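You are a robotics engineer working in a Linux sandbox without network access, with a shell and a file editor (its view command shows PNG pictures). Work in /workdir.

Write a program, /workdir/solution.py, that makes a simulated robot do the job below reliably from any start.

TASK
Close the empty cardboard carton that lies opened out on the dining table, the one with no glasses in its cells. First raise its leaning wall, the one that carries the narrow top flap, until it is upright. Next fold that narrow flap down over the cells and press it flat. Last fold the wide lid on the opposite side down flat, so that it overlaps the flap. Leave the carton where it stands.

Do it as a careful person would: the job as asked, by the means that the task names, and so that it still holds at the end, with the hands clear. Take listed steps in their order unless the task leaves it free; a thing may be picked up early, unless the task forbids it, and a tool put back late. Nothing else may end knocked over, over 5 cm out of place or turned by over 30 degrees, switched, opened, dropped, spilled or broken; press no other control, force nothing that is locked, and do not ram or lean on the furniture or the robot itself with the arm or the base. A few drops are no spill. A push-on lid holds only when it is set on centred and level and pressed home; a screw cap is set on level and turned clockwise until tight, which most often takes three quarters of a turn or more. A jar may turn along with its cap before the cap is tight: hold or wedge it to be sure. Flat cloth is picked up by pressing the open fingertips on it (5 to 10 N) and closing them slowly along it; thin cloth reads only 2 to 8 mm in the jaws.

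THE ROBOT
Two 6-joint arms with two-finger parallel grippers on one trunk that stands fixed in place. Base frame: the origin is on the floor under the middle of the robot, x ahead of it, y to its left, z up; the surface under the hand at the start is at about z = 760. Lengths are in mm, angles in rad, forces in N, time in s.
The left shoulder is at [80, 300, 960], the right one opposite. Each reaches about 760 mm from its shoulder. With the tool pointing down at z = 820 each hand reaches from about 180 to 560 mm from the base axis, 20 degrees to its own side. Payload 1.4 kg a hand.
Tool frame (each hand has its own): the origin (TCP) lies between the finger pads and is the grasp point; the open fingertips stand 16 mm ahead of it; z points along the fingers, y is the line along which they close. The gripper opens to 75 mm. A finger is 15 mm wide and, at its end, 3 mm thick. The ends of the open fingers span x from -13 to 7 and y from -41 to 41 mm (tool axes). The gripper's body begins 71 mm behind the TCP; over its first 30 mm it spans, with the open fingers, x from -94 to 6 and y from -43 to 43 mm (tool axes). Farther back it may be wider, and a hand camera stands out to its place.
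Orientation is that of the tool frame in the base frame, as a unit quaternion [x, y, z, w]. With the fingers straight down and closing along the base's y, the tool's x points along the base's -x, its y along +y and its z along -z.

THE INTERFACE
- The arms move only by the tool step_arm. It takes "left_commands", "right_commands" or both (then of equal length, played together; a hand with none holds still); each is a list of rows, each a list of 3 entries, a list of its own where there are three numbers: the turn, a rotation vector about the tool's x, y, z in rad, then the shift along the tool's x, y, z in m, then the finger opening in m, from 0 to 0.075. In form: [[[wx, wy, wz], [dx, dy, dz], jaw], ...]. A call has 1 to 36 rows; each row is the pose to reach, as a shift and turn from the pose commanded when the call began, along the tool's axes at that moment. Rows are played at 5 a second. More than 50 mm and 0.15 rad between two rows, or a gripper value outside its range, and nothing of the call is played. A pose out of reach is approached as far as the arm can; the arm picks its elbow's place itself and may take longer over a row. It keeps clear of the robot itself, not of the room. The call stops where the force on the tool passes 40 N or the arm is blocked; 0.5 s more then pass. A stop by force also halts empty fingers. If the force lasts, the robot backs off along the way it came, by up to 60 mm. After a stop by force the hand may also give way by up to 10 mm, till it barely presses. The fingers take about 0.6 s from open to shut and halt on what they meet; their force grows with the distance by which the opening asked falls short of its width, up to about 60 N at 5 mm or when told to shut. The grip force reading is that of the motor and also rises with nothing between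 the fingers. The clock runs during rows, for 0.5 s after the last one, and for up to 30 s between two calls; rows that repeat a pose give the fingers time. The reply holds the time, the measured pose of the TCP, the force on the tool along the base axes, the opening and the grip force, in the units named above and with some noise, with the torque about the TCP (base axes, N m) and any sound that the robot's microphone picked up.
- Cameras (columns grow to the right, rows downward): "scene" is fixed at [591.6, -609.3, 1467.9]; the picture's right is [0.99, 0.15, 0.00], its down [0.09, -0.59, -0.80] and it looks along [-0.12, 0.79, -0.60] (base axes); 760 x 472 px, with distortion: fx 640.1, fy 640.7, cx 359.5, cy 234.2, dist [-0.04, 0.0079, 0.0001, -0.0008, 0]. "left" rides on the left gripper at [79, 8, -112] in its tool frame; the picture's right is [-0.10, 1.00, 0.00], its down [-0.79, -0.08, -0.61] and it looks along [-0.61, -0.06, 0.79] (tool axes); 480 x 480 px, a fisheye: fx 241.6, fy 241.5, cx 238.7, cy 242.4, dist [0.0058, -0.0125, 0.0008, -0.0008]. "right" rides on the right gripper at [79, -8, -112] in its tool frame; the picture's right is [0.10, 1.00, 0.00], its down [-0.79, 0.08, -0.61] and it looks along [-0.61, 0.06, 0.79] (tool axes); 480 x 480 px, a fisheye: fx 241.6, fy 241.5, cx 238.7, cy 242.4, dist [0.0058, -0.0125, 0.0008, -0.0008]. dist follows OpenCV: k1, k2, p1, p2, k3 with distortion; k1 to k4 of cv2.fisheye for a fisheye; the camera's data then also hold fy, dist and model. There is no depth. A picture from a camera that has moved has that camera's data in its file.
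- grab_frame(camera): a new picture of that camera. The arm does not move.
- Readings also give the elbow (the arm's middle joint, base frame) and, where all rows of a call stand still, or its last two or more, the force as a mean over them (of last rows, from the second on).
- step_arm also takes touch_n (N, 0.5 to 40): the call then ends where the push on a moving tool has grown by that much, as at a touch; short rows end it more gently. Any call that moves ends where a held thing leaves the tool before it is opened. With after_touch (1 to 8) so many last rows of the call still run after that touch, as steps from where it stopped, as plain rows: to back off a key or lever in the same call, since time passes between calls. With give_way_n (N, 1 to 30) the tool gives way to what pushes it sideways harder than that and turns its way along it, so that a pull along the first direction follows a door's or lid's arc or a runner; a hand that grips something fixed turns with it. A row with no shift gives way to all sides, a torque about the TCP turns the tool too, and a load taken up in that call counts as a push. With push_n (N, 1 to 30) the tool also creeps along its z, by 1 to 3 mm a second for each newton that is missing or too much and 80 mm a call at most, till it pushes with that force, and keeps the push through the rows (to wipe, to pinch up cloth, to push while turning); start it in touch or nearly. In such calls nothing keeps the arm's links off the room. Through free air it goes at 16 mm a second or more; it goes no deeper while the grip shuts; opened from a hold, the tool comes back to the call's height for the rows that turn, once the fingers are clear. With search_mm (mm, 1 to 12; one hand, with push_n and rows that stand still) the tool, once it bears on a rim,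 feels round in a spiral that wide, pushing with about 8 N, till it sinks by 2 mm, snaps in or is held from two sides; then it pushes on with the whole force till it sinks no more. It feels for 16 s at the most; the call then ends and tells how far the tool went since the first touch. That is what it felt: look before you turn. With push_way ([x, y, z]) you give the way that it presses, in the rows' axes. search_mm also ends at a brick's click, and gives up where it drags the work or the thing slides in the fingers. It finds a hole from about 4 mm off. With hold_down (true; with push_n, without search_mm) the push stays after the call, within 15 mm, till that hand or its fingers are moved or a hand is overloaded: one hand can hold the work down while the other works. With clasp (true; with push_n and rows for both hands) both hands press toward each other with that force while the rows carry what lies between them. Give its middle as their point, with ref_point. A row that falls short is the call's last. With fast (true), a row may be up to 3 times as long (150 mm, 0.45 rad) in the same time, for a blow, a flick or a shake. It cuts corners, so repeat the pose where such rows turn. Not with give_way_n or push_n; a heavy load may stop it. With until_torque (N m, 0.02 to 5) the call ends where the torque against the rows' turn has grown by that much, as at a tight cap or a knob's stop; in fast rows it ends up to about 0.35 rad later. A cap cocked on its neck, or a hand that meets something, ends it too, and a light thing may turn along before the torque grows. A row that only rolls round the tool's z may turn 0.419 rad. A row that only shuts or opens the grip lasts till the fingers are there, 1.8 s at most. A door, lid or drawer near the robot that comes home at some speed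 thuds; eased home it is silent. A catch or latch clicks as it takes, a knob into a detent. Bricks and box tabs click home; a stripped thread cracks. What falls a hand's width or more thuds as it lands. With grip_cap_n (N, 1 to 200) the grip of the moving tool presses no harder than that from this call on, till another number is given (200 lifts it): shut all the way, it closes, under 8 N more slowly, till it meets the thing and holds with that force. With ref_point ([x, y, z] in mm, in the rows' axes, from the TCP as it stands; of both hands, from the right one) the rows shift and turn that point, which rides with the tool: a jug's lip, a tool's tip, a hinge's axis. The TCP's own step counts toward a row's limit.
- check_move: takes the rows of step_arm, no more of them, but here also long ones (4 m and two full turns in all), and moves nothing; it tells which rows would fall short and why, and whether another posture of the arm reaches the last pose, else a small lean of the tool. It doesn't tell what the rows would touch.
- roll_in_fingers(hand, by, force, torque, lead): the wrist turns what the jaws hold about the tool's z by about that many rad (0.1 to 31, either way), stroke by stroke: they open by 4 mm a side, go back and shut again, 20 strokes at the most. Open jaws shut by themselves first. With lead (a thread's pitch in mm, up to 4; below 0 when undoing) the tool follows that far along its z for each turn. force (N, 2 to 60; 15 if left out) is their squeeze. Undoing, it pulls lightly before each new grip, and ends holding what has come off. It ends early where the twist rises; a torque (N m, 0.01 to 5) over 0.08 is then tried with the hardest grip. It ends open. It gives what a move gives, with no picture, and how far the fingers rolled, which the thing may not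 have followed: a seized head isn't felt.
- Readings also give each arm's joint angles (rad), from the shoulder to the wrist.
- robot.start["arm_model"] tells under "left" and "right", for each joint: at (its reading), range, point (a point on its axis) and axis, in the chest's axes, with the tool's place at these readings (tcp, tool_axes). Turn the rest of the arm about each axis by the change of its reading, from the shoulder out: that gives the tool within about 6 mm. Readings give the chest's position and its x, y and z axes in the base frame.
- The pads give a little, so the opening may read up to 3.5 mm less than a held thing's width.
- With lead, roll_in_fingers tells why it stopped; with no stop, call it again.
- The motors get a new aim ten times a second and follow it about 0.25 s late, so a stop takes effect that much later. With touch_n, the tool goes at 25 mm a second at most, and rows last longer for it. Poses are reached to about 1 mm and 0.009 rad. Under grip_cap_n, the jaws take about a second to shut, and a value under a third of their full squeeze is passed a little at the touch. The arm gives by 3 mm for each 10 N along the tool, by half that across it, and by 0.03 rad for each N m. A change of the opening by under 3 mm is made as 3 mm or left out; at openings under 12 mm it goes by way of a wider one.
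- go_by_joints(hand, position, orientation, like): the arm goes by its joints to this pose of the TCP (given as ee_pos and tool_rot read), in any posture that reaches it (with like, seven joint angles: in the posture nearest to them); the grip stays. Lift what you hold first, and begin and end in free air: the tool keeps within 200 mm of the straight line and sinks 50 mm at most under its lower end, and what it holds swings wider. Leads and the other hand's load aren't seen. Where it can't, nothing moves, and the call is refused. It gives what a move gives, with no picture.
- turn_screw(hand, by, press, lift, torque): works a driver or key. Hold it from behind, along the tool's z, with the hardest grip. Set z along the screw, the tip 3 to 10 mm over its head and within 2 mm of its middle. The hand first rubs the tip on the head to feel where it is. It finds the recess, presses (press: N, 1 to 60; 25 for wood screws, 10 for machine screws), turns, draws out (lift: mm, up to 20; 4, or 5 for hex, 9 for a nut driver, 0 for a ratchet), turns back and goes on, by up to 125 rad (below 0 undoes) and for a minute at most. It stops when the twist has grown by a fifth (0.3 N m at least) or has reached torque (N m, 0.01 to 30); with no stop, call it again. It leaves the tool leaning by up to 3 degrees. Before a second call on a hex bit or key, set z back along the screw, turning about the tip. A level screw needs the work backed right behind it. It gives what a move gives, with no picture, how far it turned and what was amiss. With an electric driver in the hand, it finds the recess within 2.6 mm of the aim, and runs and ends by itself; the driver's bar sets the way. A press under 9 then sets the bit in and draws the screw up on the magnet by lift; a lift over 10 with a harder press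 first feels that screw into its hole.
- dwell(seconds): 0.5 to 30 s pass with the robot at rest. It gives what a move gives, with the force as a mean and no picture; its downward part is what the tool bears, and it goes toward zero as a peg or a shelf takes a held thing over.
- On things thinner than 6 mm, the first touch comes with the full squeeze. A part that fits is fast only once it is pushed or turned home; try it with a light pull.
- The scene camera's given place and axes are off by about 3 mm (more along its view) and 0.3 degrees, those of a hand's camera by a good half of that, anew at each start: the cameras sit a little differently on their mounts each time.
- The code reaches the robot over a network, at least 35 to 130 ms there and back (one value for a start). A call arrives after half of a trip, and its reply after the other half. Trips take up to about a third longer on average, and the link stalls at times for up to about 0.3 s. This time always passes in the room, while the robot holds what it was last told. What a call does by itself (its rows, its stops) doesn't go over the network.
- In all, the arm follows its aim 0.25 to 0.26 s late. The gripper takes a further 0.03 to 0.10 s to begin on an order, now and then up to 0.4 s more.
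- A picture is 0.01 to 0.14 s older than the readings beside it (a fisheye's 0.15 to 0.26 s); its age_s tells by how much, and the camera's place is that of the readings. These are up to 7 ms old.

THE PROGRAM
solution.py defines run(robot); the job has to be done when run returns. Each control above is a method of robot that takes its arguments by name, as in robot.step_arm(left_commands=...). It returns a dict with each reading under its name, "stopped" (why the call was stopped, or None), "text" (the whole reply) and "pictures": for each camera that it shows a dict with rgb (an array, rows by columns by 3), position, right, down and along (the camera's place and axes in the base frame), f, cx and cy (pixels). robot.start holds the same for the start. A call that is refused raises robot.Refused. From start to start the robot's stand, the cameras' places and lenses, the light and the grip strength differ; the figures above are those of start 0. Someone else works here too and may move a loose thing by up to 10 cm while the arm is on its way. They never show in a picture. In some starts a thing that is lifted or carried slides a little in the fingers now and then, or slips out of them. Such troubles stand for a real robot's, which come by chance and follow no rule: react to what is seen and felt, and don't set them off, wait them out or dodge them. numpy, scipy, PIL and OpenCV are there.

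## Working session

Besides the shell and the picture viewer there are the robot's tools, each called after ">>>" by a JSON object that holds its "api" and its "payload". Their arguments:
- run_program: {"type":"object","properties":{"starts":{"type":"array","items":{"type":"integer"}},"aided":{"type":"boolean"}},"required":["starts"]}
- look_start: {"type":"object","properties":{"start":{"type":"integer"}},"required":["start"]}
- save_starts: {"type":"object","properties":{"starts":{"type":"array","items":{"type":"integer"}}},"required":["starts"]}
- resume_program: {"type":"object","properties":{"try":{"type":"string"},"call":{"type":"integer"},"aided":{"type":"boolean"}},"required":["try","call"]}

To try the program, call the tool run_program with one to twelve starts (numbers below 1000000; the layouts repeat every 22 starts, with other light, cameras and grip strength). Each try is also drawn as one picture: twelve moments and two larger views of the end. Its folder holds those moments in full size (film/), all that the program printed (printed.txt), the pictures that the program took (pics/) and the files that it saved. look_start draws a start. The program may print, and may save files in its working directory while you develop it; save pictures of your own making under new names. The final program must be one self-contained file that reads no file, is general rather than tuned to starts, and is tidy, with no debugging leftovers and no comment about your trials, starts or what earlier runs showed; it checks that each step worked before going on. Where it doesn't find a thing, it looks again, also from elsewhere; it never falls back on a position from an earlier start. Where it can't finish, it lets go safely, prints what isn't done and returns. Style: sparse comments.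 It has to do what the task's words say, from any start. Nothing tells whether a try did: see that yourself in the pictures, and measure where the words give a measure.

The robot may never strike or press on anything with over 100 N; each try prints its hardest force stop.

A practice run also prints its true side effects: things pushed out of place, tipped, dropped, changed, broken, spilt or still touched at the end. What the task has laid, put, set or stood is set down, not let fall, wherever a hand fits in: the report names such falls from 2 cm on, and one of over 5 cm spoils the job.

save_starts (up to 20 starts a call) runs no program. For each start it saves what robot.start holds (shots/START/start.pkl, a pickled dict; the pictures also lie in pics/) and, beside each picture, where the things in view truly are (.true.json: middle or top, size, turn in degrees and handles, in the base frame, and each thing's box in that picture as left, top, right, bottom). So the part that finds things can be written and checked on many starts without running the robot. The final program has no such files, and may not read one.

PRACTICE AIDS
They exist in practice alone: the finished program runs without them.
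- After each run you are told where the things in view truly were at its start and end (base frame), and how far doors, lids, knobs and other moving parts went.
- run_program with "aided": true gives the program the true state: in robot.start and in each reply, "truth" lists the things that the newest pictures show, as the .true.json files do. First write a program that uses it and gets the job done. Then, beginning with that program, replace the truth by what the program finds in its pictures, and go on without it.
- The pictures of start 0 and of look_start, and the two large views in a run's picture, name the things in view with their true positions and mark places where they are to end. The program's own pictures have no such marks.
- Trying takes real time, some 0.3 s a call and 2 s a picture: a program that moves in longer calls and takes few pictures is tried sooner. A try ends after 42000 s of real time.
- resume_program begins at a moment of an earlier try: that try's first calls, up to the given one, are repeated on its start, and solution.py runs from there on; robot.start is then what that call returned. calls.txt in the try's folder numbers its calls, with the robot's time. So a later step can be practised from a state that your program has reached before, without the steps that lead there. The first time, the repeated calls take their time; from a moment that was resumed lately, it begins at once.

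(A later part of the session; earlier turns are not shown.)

```bash
cd /workdir/dev && wc core.py wrap.py && cat core.py
```

```text
  760  4395 35946 core.py
   46   168  2389 wrap.py
  806  4563 38335 total
"""Close the opened-out carton: raise its wall, fold the narrow flap, fold the wide lid.

The carton is too light to stay put by itself, so one hand always holds it while the other folds.
Carton frame: origin under its middle, u along the hinges, v from the leaning wall to the lid, z up.
Lengths are in mm; hinge angles are in degrees, 0 when shut.
"""
import copy

import cv2
import numpy as np
from scipy.spatial.transform import Rotation

HANDS = ("left", "right")
TABLE_Z = 760.0
UP = np.array([0.0, 0.0, 1.0])

HALF, RIM, DIVIDER = 104.0, 65.5, 27.0
WALL_HINGE, LID_HINGE = np.array([-82.0, 2.0]), np.array([82.0, 70.0])
WALL_WIDTH, FLAP_WIDTH, TUCK_WIDTH, LID_WIDTH = 65.5, 53.0, 20.0, 126.0
CROSS_WALLS = (-103.0, -51.5, 0.0, 51.5, 103.0)
WALL, FLAP, LID = range(3)
STEPS = ("raise the wall", "fold the flap", "fold the lid")
OPENED_OUT, WIDEST = (45.0, 90.0, 100.0), (90.0, 100.0, 100.0)
SHUT_WITHIN = 3.0

TIP = 16.0
STRADDLE = 0.03
PINCH_N, PRESS_N = 15, 7.0
TRAVEL_Z = 225.0
DIRECTIONS = 12


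class Trouble(Exception):
    pass


# Geometry

def unit(v):
    return np.asarray(v, float) / np.linalg.norm(v)


def heading(degrees):
    return np.array([np.cos(np.radians(degrees)), np.sin(np.radians(degrees))])


def turn(vector):
    return cv2.Rodrigues(np.asarray(vector, float))[0]


def turn_vector(R):
    return Rotation.from_matrix(R).as_rotvec()


def pose(p, R):
    T = np.eye(4)
    T[:3, :3], T[:3, 3] = R, p
    return T


def twist(x):
    return pose(x[:3], turn(x[3:6]))


def between(A, B):
    D = np.linalg.inv(A) @ B
    return np.r_[D[:3, 3], turn_vector(D[:3, :3])]


def apply(T, points):
    return np.asarray(points, float) @ T[:3, :3].T + T[:3, 3]


def shifted(T, by):
    return pose(T[:3, 3] + by, T[:3, :3])


def turned_about(point, vector):
    R = turn(vector)
    return pose(point - R @ point, R)


def standing(x, y, z, yaw):
    return pose((x, y, z), turn(yaw * UP))


def tool_axes(azimuth, dip, roll):
    z = np.r_[heading(azimuth) * heading(dip)[0], -heading(dip)[1]]
    y = np.r_[heading(azimuth + 90), 0]
    return np.c_[np.cross(y, z), y, z] @ turn(np.radians(roll) * UP)


def read_pose(reading, hand):
    return pose(reading[hand + "_ee_pos"], Rotation.from_quat(reading[hand + "_tool_rot"]).as_matrix())


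def read_joints(reading, hand):
    return np.array(reading[hand + "_joint angles"])[Arm.JOINTS]


class Arm:
    JOINTS = [0, 1, 3, 4, 5, 6]

    def __init__(self, start, hand):
        model = start["arm_model"][hand]
        chest = pose(start["chest position"], Rotation.from_matrix(np.transpose(start["chest axes"])).as_matrix())
        self.at = np.array(model["at"])[self.JOINTS]
        self.low, self.high = np.array(model["range"])[self.JOINTS].T
        self.points = apply(chest, model["point"])[self.JOINTS]
        self.axes = np.array([chest[:3, :3] @ unit(model["axis"][i]) for i in self.JOINTS])
        self.tool = chest @ pose(model["tcp"], Rotation.from_matrix(np.transpose(model["tool_axes"])).as_matrix())

    def chain(self, q):
        T, points, axes = np.eye(4), [], []
        for point, axis, angle in zip(self.points, self.axes, q - self.at):
            points.append(apply(T, point))
            axes.append(T[:3, :3] @ axis)
            T = T @ turned_about(point, axis * angle)
        return T @ self.tool, np.array(points), np.array(axes)

    def place(self, q):
        return self.chain(q)[0]

    def solve(self, goal, offsets):
        """Joint readings that truly put the tool at goal, or None."""
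        q = self.at.copy()
        for _ in range(80):
            T, points, axes = self.chain(q + offsets)
            error = np.r_[goal[:3, 3] - T[:3, 3], 200 * turn_vector(goal[:3, :3] @ T[:3, :3].T)]
            if np.linalg.norm(error) < 0.1:
                return q
            J = np.vstack([np.cross(axes, T[:3, 3] - points).T, 200 * axes.T])
            step = np.linalg.solve(J.T @ J + 100 * np.eye(6), J.T @ error)
            q = np.clip(q + step * min(1, 0.4 / np.abs(step).max()), self.low + 0.05, self.high - 0.05)
        return None


def robot_hulls(reading, arms):
    def box(xs, ys, zs):
        return np.array([(x, y, z) for x in xs for y in ys for z in zs], float)

    ball = 45 * np.vstack([np.eye(3), -np.eye(3), box((-1, 1), (-1, 1), (-1, 1)) / np.sqrt(3)])
    hulls = []
    for hand, arm in arms.items():
        inner = reading[hand + "_finger_gap"] / 2
        parts = [box((-96, 10), (-48, 48), (-70, -104)), box((-78, -10), (-34, 34), (-104, -215))]
        for side in (-1, 1):
            slices = (((-8, 8), 3, (TIP,)), ((-50, 9), 22, (-40,)), ((-88, 10), 24, (-58, -70)))
            parts.append(np.vstack([box(xs, (side * inner, side * (inner + thick)), zs) for xs, thick, zs in slices]))
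        hulls += [apply(read_pose(reading, hand), part) for part in parts]
        joints = arm.chain(read_joints(reading, hand))[1]
        hulls += [np.vstack([joints[i] + ball, joints[i + 1] + ball]) for i in (1, 2, 3)]
    return hulls


# The carton's shape

def profile(angles):
    """(v, z) of the wall's top, the flap's edge, the tuck's edge and the lid's edge."""
    wall, flap, lid = angles
    crease = WALL_HINGE + WALL_WIDTH * heading(90 + wall)
    lip = crease + FLAP_WIDTH * heading(wall + flap)
    return crease, lip, lip + TUCK_WIDTH * heading(wall + flap - 90), LID_HINGE + LID_WIDTH * heading(180 - lid)


def panels(angles):
    crease, lip, tuck, brim = profile(angles)
    spans = [(WALL_HINGE, crease), (crease, lip), (lip, tuck), ((82, 0), LID_HINGE), (LID_HINGE, brim),
             ((DIVIDER, 0), (DIVIDER, RIM)), ((-82, 1), (82, 1))]
    along = [((-HALF, *a), (2 * HALF, 0, 0), (0, *np.subtract(b, a))) for a, b in spans]
    return np.array(along + [((u, -78, 0), (0, 158, 0), (0, 0, RIM)) for u in CROSS_WALLS], float)


def outline(angles):
    """Points on the edges, their directions, and which lie on a cut rim (a bright line, not a step)."""
    crease, lip, _, brim = profile(angles)
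    lines = [((u, -76, RIM), (u, 78, RIM), 16, True) for u in CROSS_WALLS]
    lines.append(((-101, DIVIDER, RIM), (101, DIVIDER, RIM), 20, True))
    for side in (-1, 1):
        lines.append(((side * 53, -78, RIM), (side * 101, -78, RIM), 5, True))
        ends = [((-79, RIM), (-79, 0), 6), ((-79, 0), (83, 0), 16), ((83, 0), (83, 70), 7),
                (LID_HINGE, brim, 14), (WALL_HINGE, crease, 7), (crease, lip, 7)]
        lines += [((side * HALF, *a), (side * HALF, *b), count, False) for a, b, count in ends]
    long_edges = (lip, brim, (83, 0), (-82.5, 0), crease, (83, 70.5))
    lines += [((-HALF, *a), (HALF, *a), 20, False) for a in long_edges]
    a, b, count, rim = (np.array(column) for column in zip(*lines))
    share = np.concatenate([(np.arange(n) + 0.5) / n for n in count])
    a, span = np.repeat(a, count, 0), np.repeat(b - a, count, 0)
    return a + share[:, None] * span, span / np.linalg.norm(span, axis=1, keepdims=True), np.repeat(rim, count)


def visible(points, eye, angles):
    seen = np.ones(len(points), bool)
    # The last two lines of the outline are creases, which show only when folded.
    seen[-40:-20], seen[-20:] = angles[FLAP] < 60, angles[LID] < 60
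    rays = eye - points
    for corner, e, f in panels(angles):
        normal = unit(np.cross(e, f))
        gap = (corner - points) @ normal
        t = gap / (rays @ normal + 1e-9)
        hit = points + t[:, None] * rays - corner
        s, r = hit @ e / (e @ e), hit @ f / (f @ f)
        seen &= ~((t > 0) & (np.abs(gap) > 1.6) & (s > 0) & (s < 1) & (r > 0) & (r < 1))
    return seen


# Pictures

class View:
    """One picture, with the robot masked out, against which the carton's outline is matched."""

    def __init__(self, camera, picture, reading, arms):
        self.camera, self.picture = camera, picture
        self.joints = read_joints(reading, camera) if camera in HANDS else None
        self.eye = np.array(picture["position"], float)
        self.axes = np.array([picture[k] for k in ("right", "down", "along")], float)
        self.fisheye = picture.get("model") == "fisheye"
        log = np.log(cv2.GaussianBlur(picture["rgb"].astype(np.float32), (0, 0), 0.9) + 8)
        red, yellow = log[..., 0] - log[..., 1], log[..., 1] - log[..., 2]
        self.features = np.dstack([log.mean(2), 1.2 * red, 0.8 * yellow])
        self.last = np.array(red.shape[::-1]) - 1
        self.free = self.unobstructed(robot_hulls(reading, arms))
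        red, yellow = (cv2.GaussianBlur(c, (0, 0), 1.2) for c in (red, yellow))
        self.card = (red > -0.03) & (red < 0.42) & (yellow > 0.1) & (yellow > red - 0.07) & self.free
        self.evidence = self.edge_maps()

    def project(self, points):
        p = self.picture
        x, y, z = np.moveaxis((points - self.eye) @ self.axes.T, -1, 0)
        k = p.get("dist", np.zeros(5))
        if self.fisheye:
            r = np.hypot(x, y) + 1e-9
            t = np.arctan2(r, z)
            scale = t * np.polyval([k[3], k[2], k[1], k[0], 1], t * t) / r
            a, b = x * scale, y * scale
        else:
            x, y = x / np.maximum(z, 1e-3), y / np.maximum(z, 1e-3)
            r2 = np.minimum(x * x + y * y, 4)
            scale = np.polyval([k[4], k[1], k[0], 1], r2)
            a = x * scale + 2 * k[2] * x * y + k[3] * (r2 + 2 * x * x)
            b = y * scale + 2 * k[3] * x * y + k[2] * (r2 + 2 * y * y)
        return np.clip(np.stack([p["cx"] + p["f"] * a, p["cy"] + p.get("fy", p["f"]) * b], -1), -9999, 9999)

    def ray(self, pixel):
        d = self.axes[2]
        for _ in range(10):
            miss = (pixel - self.project(self.eye + d)) / self.picture["f"]
            d = unit(d + miss @ self.axes[:2] * (d @ self.axes[2]))
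        return d

    def unobstructed(self, hulls):
        free = np.ones(self.features.shape[:2], np.uint8)
        for points in hulls:
            points = points[(points - self.eye) @ self.axes[2] > (5 if self.fisheye else 80)]
            if len(points) > 2:
                pixels = self.project(((points[:, None] + points) / 2).reshape(-1, 3))
                cv2.fillConvexPoly(free, cv2.convexHull(pixels.round().astype(np.int32)), 0)
        if self.fisheye:
            y, x = np.indices(free.shape)
            free[np.hypot(x - self.picture["cx"], y - self.picture["cy"]) > 1.07 * self.picture["f"]] = 0
        return cv2.erode(free, np.ones((7, 7), np.uint8), borderValue=0) > 0

    def edge_maps(self):
        """Evidence for a step and for a bright line, by direction; zero where nothing can be seen."""
        gy, gx = np.gradient(cv2.GaussianBlur(self.features, (0, 0), 0.6), axis=(0, 1))
        hxy, hxx = np.gradient(gx[..., 0])
        hyy = np.gradient(gy[..., 0], axis=0)
        near_card = 0.3 + 0.7 * cv2.dilate(self.card.astype(np.float32), np.ones((7, 7)))
        maps = np.zeros((2, DIRECTIONS) + self.free.shape, np.float32)
        for i in range(DIRECTIONS):
            c, s = heading(180 * i / DIRECTIONS).astype(np.float32)
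            step, step_along = np.square(gx * c + gy * s).sum(2), np.square(gy * c - gx * s).sum(2)
            line = np.maximum(0, -(hxx * c * c + 2 * hxy * c * s + hyy * s * s)) ** 2
            line_along = (hxx * s * s - 2 * hxy * c * s + hyy * c * c) ** 2
            both = step / (step + 9 * step_along + 0.04 ** 2), line / (line + 25 * line_along + 0.03 ** 2)
            for kind, m in enumerate(both):
                m = cv2.dilate(cv2.GaussianBlur(m * near_card, (0, 0), 1.0), np.ones((3, 3)))
                maps[kind, i] = (cv2.GaussianBlur(m, (0, 0), 1.5) - 0.15) * self.free
        return maps

    def edges(self, T, angles):
        """Indices, pixels, normals and kinds of the outline points that face the camera."""
        points, directions, rim = outline(angles)
        world = apply(T, points)
        pixels = self.project(world)
        tangents = self.project(apply(T, points + directions)) - pixels
        length, distance = np.linalg.norm(tangents, axis=1), np.linalg.norm(world - self.eye, axis=1)
        seen = visible(points, apply(np.linalg.inv(T), self.eye), angles)
        seen &= ((world - self.eye) @ self.axes[2] > 0.3 * distance) & (length * distance > 0.25 * self.picture["f"])
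        normals = tangents[seen, ::-1] * (-1, 1) / length[seen, None]
        return np.flatnonzero(seen), pixels[seen], normals, rim[seen]

    def is_free(self, pixels):
        x, y = np.clip(pixels.round().astype(int), 0, self.last).T
        return self.free[y, x]

    def slide(self, T, angles, reach, stride=2):
        """Best evidence for the outline shifted by up to reach pixels, and that shift."""
        _, pixels, normals, rim = self.edges(T, angles)
        way = np.round(np.arctan2(normals[:, 1], normals[:, 0]) * DIRECTIONS / np.pi).astype(int) % DIRECTIONS
        shifts = np.arange(-reach, reach + 1, stride)
        x, y = np.clip(pixels.round().astype(int)[:, None] + shifts[:, None], 0, self.last).transpose(2, 0, 1)
        score = self.evidence[rim.astype(int)[:, None, None], way[:, None, None], y[:, :, None], x[:, None]].sum(0)
        row, column = np.unravel_index(score.argmax(), score.shape)
        return score[row, column], shifts[[column, row]]

    def offsets(self, pixels, normals, rim, reach):
        """How far along each normal the matching edge lies, and how clear it is."""
        d = np.arange(-reach - 3, reach + 3.1, 0.5)
        cut = 0
        for aside in (-2, 0, 2):
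            grid = (pixels + aside * normals[:, ::-1] * (-1, 1))[:, None] + d[:, None] * normals[:, None]
            cut = cut + cv2.remap(self.features, grid.astype(np.float32), None, cv2.INTER_CUBIC,
                                  borderMode=cv2.BORDER_REPLICATE) / 3
        step = np.linalg.norm(cut[:, 8:-4] - cut[:, 4:-8], axis=2)
        flanks = np.sort([cut[:, 12:, 0], cut[:, :-12, 0]], axis=0)
        response = np.where(rim[:, None], cut[:, 6:-6, 0] - 0.3 * flanks[0] - 0.7 * flanks[1], step)
        before, middle, after, d = response[:, :-2], response[:, 1:-1], response[:, 2:], d[7:-7]
        gain = np.maximum(middle, 0) * (middle >= after) * (middle > before)
        gain = gain / (gain + 0.15) * np.exp(-(d / reach) ** 2)
        best = np.arange(len(pixels)), gain.argmax(1)
        a, b, c = before[best], middle[best], after[best]
        fine = np.clip(0.25 * (a - c) / (a - 2 * b + c - 1e-9), -0.5, 0.5)
        return d[best[1]] + fine, np.clip((b - 0.03) / 0.07, 0, 1) * (gain[best] > 0)

    def fit(self, T, angles, spread, guess):
        """Refine a guessed twist of T and change of the angles, whose prior covariance is spread."""
        x, prior = np.r_[guess, 0, 0, 0], np.linalg.inv(spread)
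        nudges = np.diag([0.1] * 3 + [0.001] * 3 + [0.1] * 3)
        for reach in (8, 6, 4, 3, 2.5, 2.5):
            found = self.edges(T @ twist(x), angles + x[6:])
            index, pixels, normals, rim = (a[self.is_free(found[1])] for a in found)
            if len(index) < 25:
< truncated lines 338-462 >
...t["good"]:
                gain = self.P @ G.T @ np.linalg.inv(spread)
                self.x = self.x + gain @ fit["x"]
                self.P = self.P + gain @ (fit["spread"] - spread) @ gain.T
        return fit

    def scan(self, views, hinge):
        """The hinge's angle that the views support best, out of all it can take."""
        poses, angles = [self.apparent(view) for view in views], self.angles
        tried, scores = np.arange(0, WIDEST[hinge] + 6, 2.0), []
        for angles[hinge] in tried:
            scores.append(sum(view.slide(T, angles, 4)[0] for view, T in zip(views, poses)))
        return tried[np.argmax(scores)]


# The job

class Job:
    def __init__(self, robot):
        self.robot, self.reading = robot, robot.start
        self.arms = {hand: Arm(robot.start, hand) for hand in HANDS}
        self.belief = Belief(self.arms)
        self.home = {hand: read_pose(robot.start, hand) for hand in HANDS}
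        self.aim = dict(self.home)
        self.jaw = {hand: float(np.clip(robot.start[hand + "_finger_gap"] / 1000, 0, 0.075)) for hand in HANDS}
        self.front, self.side, self.end = "left", "right", 1
        self.engaged = set()
        self.done = [False] * 3

    # Moving

    def true_pose(self, hand):
        return self.arms[hand].place(read_joints(self.reading, hand) + self.belief.offsets(hand))

    def command_for(self, hand, goal):
        q = self.arms[hand].solve(goal, self.belief.offsets(hand))
        if q is None:
            raise Trouble(f"the {hand} hand can't reach the carton")
        return self.arms[hand].place(q)

    def play(self, paths, step=30.0, rest=2, **options):
        """Run through poses given in terms of the arms' own readings."""
        rows = {}
        for hand, path in paths.items():
            rows[hand] = []
            for A, B in zip([self.aim[hand]] + path, path):
                d = between(A, B)
                count = int(np.ceil(max(np.linalg.norm(d[:3]) / step, np.linalg.norm(d[3:]) / 0.12, 1e-3)))
                rows[hand] += [A @ twist(d * (i + 1) / count) for i in range(count)]
        length = max(map(len, rows.values())) + rest
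        for first in range(0, length, 36):
            commands = {}
            for hand, poses in rows.items():
                part = [poses[min(i, len(poses) - 1)] for i in range(first, min(first + 36, length))]
                steps = [between(self.aim[hand], T) for T in part]
                commands[hand + "_commands"] = [[d[3:].tolist(), (d[:3] / 1000).tolist(), self.jaw[hand]] for d in steps]
            self.reading = self.robot.step_arm(**commands, **options)
            for hand, poses in rows.items():
                self.aim[hand] = poses[min(first + 36, len(poses)) - 1]
            short = [hand for hand in rows if np.linalg.norm(between(self.aim[hand], read_pose(self.reading, hand))[:3]) > 30]
            if self.reading["stopped"] or short:
                for hand in rows:
                    self.aim[hand] = read_pose(self.reading, hand)
                raise Trouble(self.reading["stopped"] or f"the {short[0]} hand fell short of its aim")

    def move(self, paths, **options):
        """Run through true poses in the base frame."""
        self.play({hand: [self.command_for(hand, T) for T in path] for hand, path in paths.items()}, **options)

    def settle(self, hand, goal, within=2.0):
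        """Make up for the friction that stops the arm a little short."""
        for _ in range(4):
            miss = goal[:3, 3] - self.true_pose(hand)[:3, 3]
            if np.linalg.norm(miss) < within:
                return
            self.play({hand: [shifted(self.aim[hand], 0.8 * miss * min(1, 6 / np.linalg.norm(miss)))]}, step=4)

    def press(self, hand, way, force):
        """Push on in small steps till the hand stands still under that force."""
        for _ in range(8):
            before = read_pose(self.reading, hand)[:3, 3]
            self.play({hand: [shifted(self.aim[hand], 3 * way)]}, rest=3)
            advance = (read_pose(self.reading, hand)[:3, 3] - before) @ way
            push = -np.dot(self.reading[hand + "_wrist_force"], way)
            if push > 1.6 * force or (push > force and advance < 2):
                return

    def fingertip(self, point, axes):
        """The tool's pose with its fingertips at a point of the carton; u counts toward the side hand."""
        azimuth, dip, roll = axes
        R = tool_axes(90 + self.end * (azimuth - 90), dip, self.end * roll)
        return self.belief.carton @ pose(np.multiply(point, (self.end, 1, 1)) - TIP * R[:, 2], R)

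    def poses(self, hand, points, azimuths, dips, roll):
        """Poses at these fingertip points, in the first listed attitude that reaches them all."""
        for dip in dips:
            for azimuth in azimuths:
                goals = [self.fingertip(point, (azimuth, dip, roll)) for point in points]
                if all(self.arms[hand].solve(goal, self.belief.offsets(hand)) is not None for goal in goals):
                    return goals
        raise Trouble(f"the {hand} hand can't reach the carton")

    def let_go(self):
        for hand in sorted(self.engaged, key=lambda h: h == self.front):
            self.engaged.discard(hand)
            if self.jaw[hand] == 0 and self.reading[hand + "_finger_gap"] > 0.5:
                self.jaw[hand] = STRADDLE
                self.play({hand: [self.aim[hand]]}, rest=4)
            back = self.aim[hand] @ twist([0, 0, -85, 0, 0, 0])
            self.play({hand: [shifted(back, 10 * UP)]}, step=15, rest=0)

    def travel(self, goals):
        """Go to true poses over the top of the open carton."""
        paths = {}
        for hand, goal in goals.items():
            here = self.true_pose(hand)
            ends = [shifted(T, max(0, TABLE_Z + TRAVEL_Z - T[2, 3]) * UP) for T in (here, goal)]
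            paths[hand] = [T for T in ends if self.arms[hand].solve(T, self.belief.offsets(hand)) is not None] + [goal]
        self.move(paths, step=40)

    # Looking

    def views(self, cameras):
        return [View(camera, self.robot.grab_frame(camera=camera)["pictures"][camera], self.reading, self.arms)
                for camera in cameras]

    def look(self, cameras, loose=False):
        """Update the belief; a loose carton is also sought afresh. Returns the views that showed it."""
        views = self.views(cameras)
        places = [None] if self.belief.placed else []
        best = None
        for source in (views if loose else []) + [None]:
            if source is not None:
                places += source.search(self.belief.angles)
            for place in places:
                belief = self.belief.moved_to(place)
                fits = [belief.absorb(view) for view in views]
                good = [(view, fit) for view, fit in zip(views, fits) if fit and fit["good"]]
                score = sum(fit["score"] for _, fit in good) + (15 if place is None else 0)
                sure = good and len(good) == sum(map(bool, fits)) and max(fit["share"] for _, fit in good) > 0.8
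                if good and (best is None or score > best[0]):
                    best = score, belief, [view for view, _ in good], sure
            places = []
            if best and best[3]:
                break
        if best is None or best[0] < 20:
            return []
        self.belief = best[1]
        return best[2]

    def measure(self, hinges, cameras):
        """Read the hinges' angles from fresh pictures."""
        views = self.views(cameras)
        for _ in range(2):
            belief = self.belief.moved_to(None)
            fits = [belief.absorb(view) for view in views]
            usable = [view for view, fit in zip(views, fits) if fit]
            scanned = {hinge: belief.scan(usable, hinge) for hinge in hinges} if usable else {}
            wrong = {hinge: angle for hinge, angle in scanned.items() if abs(angle - belief.angles[hinge]) > 8}
            if not wrong and any(fit and fit["good"] for fit in fits):
                self.belief = belief
                return belief.angles
            for hinge, angle in wrong.items():
                self.belief.set_angle(hinge, angle)
            self.belief.loosen(8, 0.05)
        raise Trouble("the pictures don't show how the carton stands")

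    def find(self):
        if self.look(["scene"], loose=True):
            return
        for x, y, azimuth in ((330, 220, 40), (420, 300, 60), (380, 330, 0), (300, 130, 10)):
            self.travel({hand: pose((x, sign * y, TABLE_Z + 270), tool_axes(-sign * azimuth, 75, 0))
                         for hand, sign in zip(HANDS, (1, -1))})
            if self.look(["scene", *HANDS], loose=True):
                return
        raise Trouble("the carton is nowhere to be seen")

    def survey(self):
        """Share out the roles and look at the carton from close by with both hands."""
        for _ in range(4):
            before = self.belief.carton
            shoulders = {hand: apply(np.linalg.inv(before), arm.points[0]) for hand, arm in self.arms.items()}
            self.front, self.side = sorted(HANDS, key=lambda hand: shoulders[hand][1])
            self.end = 1 if shoulders[self.side][0] > shoulders[self.front][0] else -1
            self.travel({self.front: self.poses(self.front, [(10, -170, 165)], (90, 70, 110), (45, 35, 55), -90)[0],
                         self.side: self.poses(self.side, [(165, 15, 175)], (180, 165, 195), (65, 55, 45, 35), 0)[0]})
            if len(self.look(["scene", self.side, self.front], loose=True)) < 2:
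                self.travel(self.home)
                self.find()
            elif np.linalg.norm(between(before, self.belief.carton)[:2]) < 25:
                return
        raise Trouble("the carton can't be made out from close by")

    # Handling

    def pinch_poses(self):
        return self.poses(self.side, [(70, DIVIDER, 105), (67, DIVIDER, 49)], (180,), (50, 56, 45, 62, 40), 0)

    def hold_by_divider(self):
        self.jaw[self.side], self.jaw[self.front] = STRADDLE, 0.0
        self.engaged |= set(HANDS)
        before = self.belief.carton
        waiting = self.poses(self.front, [(30, -205, 135)], (90, 75, 105), (24, 30, 36, 45), -90)
        self.move({self.side: self.pinch_poses()[:1], self.front: waiting}, step=20)
        seen = self.look(["scene", self.side, self.front], loose=True)
        if not seen or np.linalg.norm(between(before, self.belief.carton)[:2]) > 15:
            raise Trouble("the carton has moved")
        self.move({self.side: self.pinch_poses()}, step=8)
        self.belief.loosen(1, 0.005)
        if not self.look([self.side]):
            raise Trouble("the carton isn't under the fingers")
        self.settle(self.side, self.pinch_poses()[1])
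        self.jaw[self.side] = 0.0
        self.play({self.side: [self.aim[self.side]]}, rest=3, grip_cap_n=PINCH_N)
        if not 0.5 < self.reading[self.side + "_finger_gap"] < 6:
            raise Trouble("the fingers missed the divider")
        self.belief.loosen(3, 0.02)

    @staticmethod
    def arc(u, hinge, radius, first, last):
        """Fingertip points just behind a panel that swings from one heading to another."""
        lag = 4 * np.sign(first - last)
        return [(u, *(hinge + radius * heading(a) + lag * heading(a + 90)))
                for a in np.linspace(first, last, int(abs(first - last) / 7) + 2)]

    def raise_wall(self):
        lean = self.belief.angles[WALL]
        sweep = self.arc(30, WALL_HINGE, 54, 90 + min(lean + 12, 62), 90)
        outside = (30, profile(self.belief.angles)[1][0] - 30, max(sweep[0][2], 38))
        path = self.poses(self.front, [(30, outside[1] - 10, 110), outside, *sweep], (90, 75, 105, 60, 120), (22, 27, 33, 40), -90)
        self.move({self.front: path[:3]}, step=15, rest=0)
        self.move({self.front: path[3:]}, step=4)
        self.press(self.front, self.belief.carton[:3, 1], 0.7 * PRESS_N)
        self.move({self.front: [self.fingertip((30, -120, 65), (90, 25, -90)), *self.flap_poses([(30, -150, 140)])]}, step=12)

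    def flap_poses(self, points):
        return self.poses(self.front, points, (90, 75, 105, 60, 120), (35, 42, 28), -90)

    def fold_flap(self):
        crease = profile((0, 0, 0))[0]
        sweep = self.arc(30, crease, 38, min(self.belief.angles[FLAP] + 35, 130), 0)
        path = self.flap_poses([(30, -125, 115), *sweep, (15, -75, 125)])
        self.move({self.front: path[:2]}, step=15, rest=0)
        self.move({self.front: path[2:-1]}, step=4)
        self.press(self.front, -UP, PRESS_N)
        self.move({self.front: [shifted(path[-2], 20 * UP), path[-1]]}, step=10)

    def hold_by_flap(self):
        self.jaw[self.front] = 0.0
        self.engaged.add(self.front)
        above, near = self.flap_poses([(15, -66, 100), (15, -66, 76)])
        self.move({self.front: [above, near]}, step=10)
        self.settle(self.front, near, within=3)
        self.press(self.front, -UP, PRESS_N)

    def fold_lid(self):
        sweep = self.arc(60, LID_HINGE, 98, 180 - min(self.belief.angles[LID] + 22, 122), 180)
        self.jaw[self.side] = STRADDLE
        self.play({self.side: [self.aim[self.side]]}, rest=3)
        self.move({self.side: [shifted(self.true_pose(self.side), 55 * UP)]}, step=10, rest=0)
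        self.jaw[self.side] = 0.0
        round_lid = [(160, 30, 160), (160, sweep[0][1] + 10, 175)]
        path = self.poses(self.side, round_lid + sweep, (200, 190, 180, 170), (40, 33, 47, 26), 0)
        self.move({self.side: path[:2]}, step=25)
        self.belief.loosen(2, 0.01)
        self.measure([LID], [self.side])
        path = self.poses(self.side, sweep, (200, 190, 180, 170), (40, 33, 47, 26), 0)
        self.move({self.side: path[:1]}, step=15, rest=0)
        self.move({self.side: path[1:]}, step=7)
        self.press(self.side, -UP, PRESS_N)
        self.move({self.side: [shifted(path[-1], 25 * UP), *self.poses(self.side, [(150, 10, 130)], (180, 165, 195), (50, 40), 0)]}, step=15)

    def carry_out(self, hinge, step):
        for _ in range(3):
            step()
            self.belief.set_angle(hinge, 0)
            self.belief.loosen(3, 0.02)
            if self.measure([hinge], ["scene", self.side, self.front])[hinge] < SHUT_WITHIN:
                self.done[hinge] = True
                return
        raise Trouble("it doesn't stay shut")

    def close_carton(self):
        self.find()
        self.survey()
        self.hold_by_divider()
        self.measure([WALL, FLAP, LID], ["scene", self.side, self.front])
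        self.carry_out(WALL, self.raise_wall)
        self.carry_out(FLAP, self.fold_flap)
        self.hold_by_flap()
        self.carry_out(LID, self.fold_lid)
        self.let_go()
        self.measure([WALL, FLAP, LID], ["scene", self.side, self.front])


def run(robot):
    job = Job(robot)
    try:
        job.close_carton()
    except Trouble as why:
        print("Trouble", why)
    job.let_go()
    job.travel(job.home)
```

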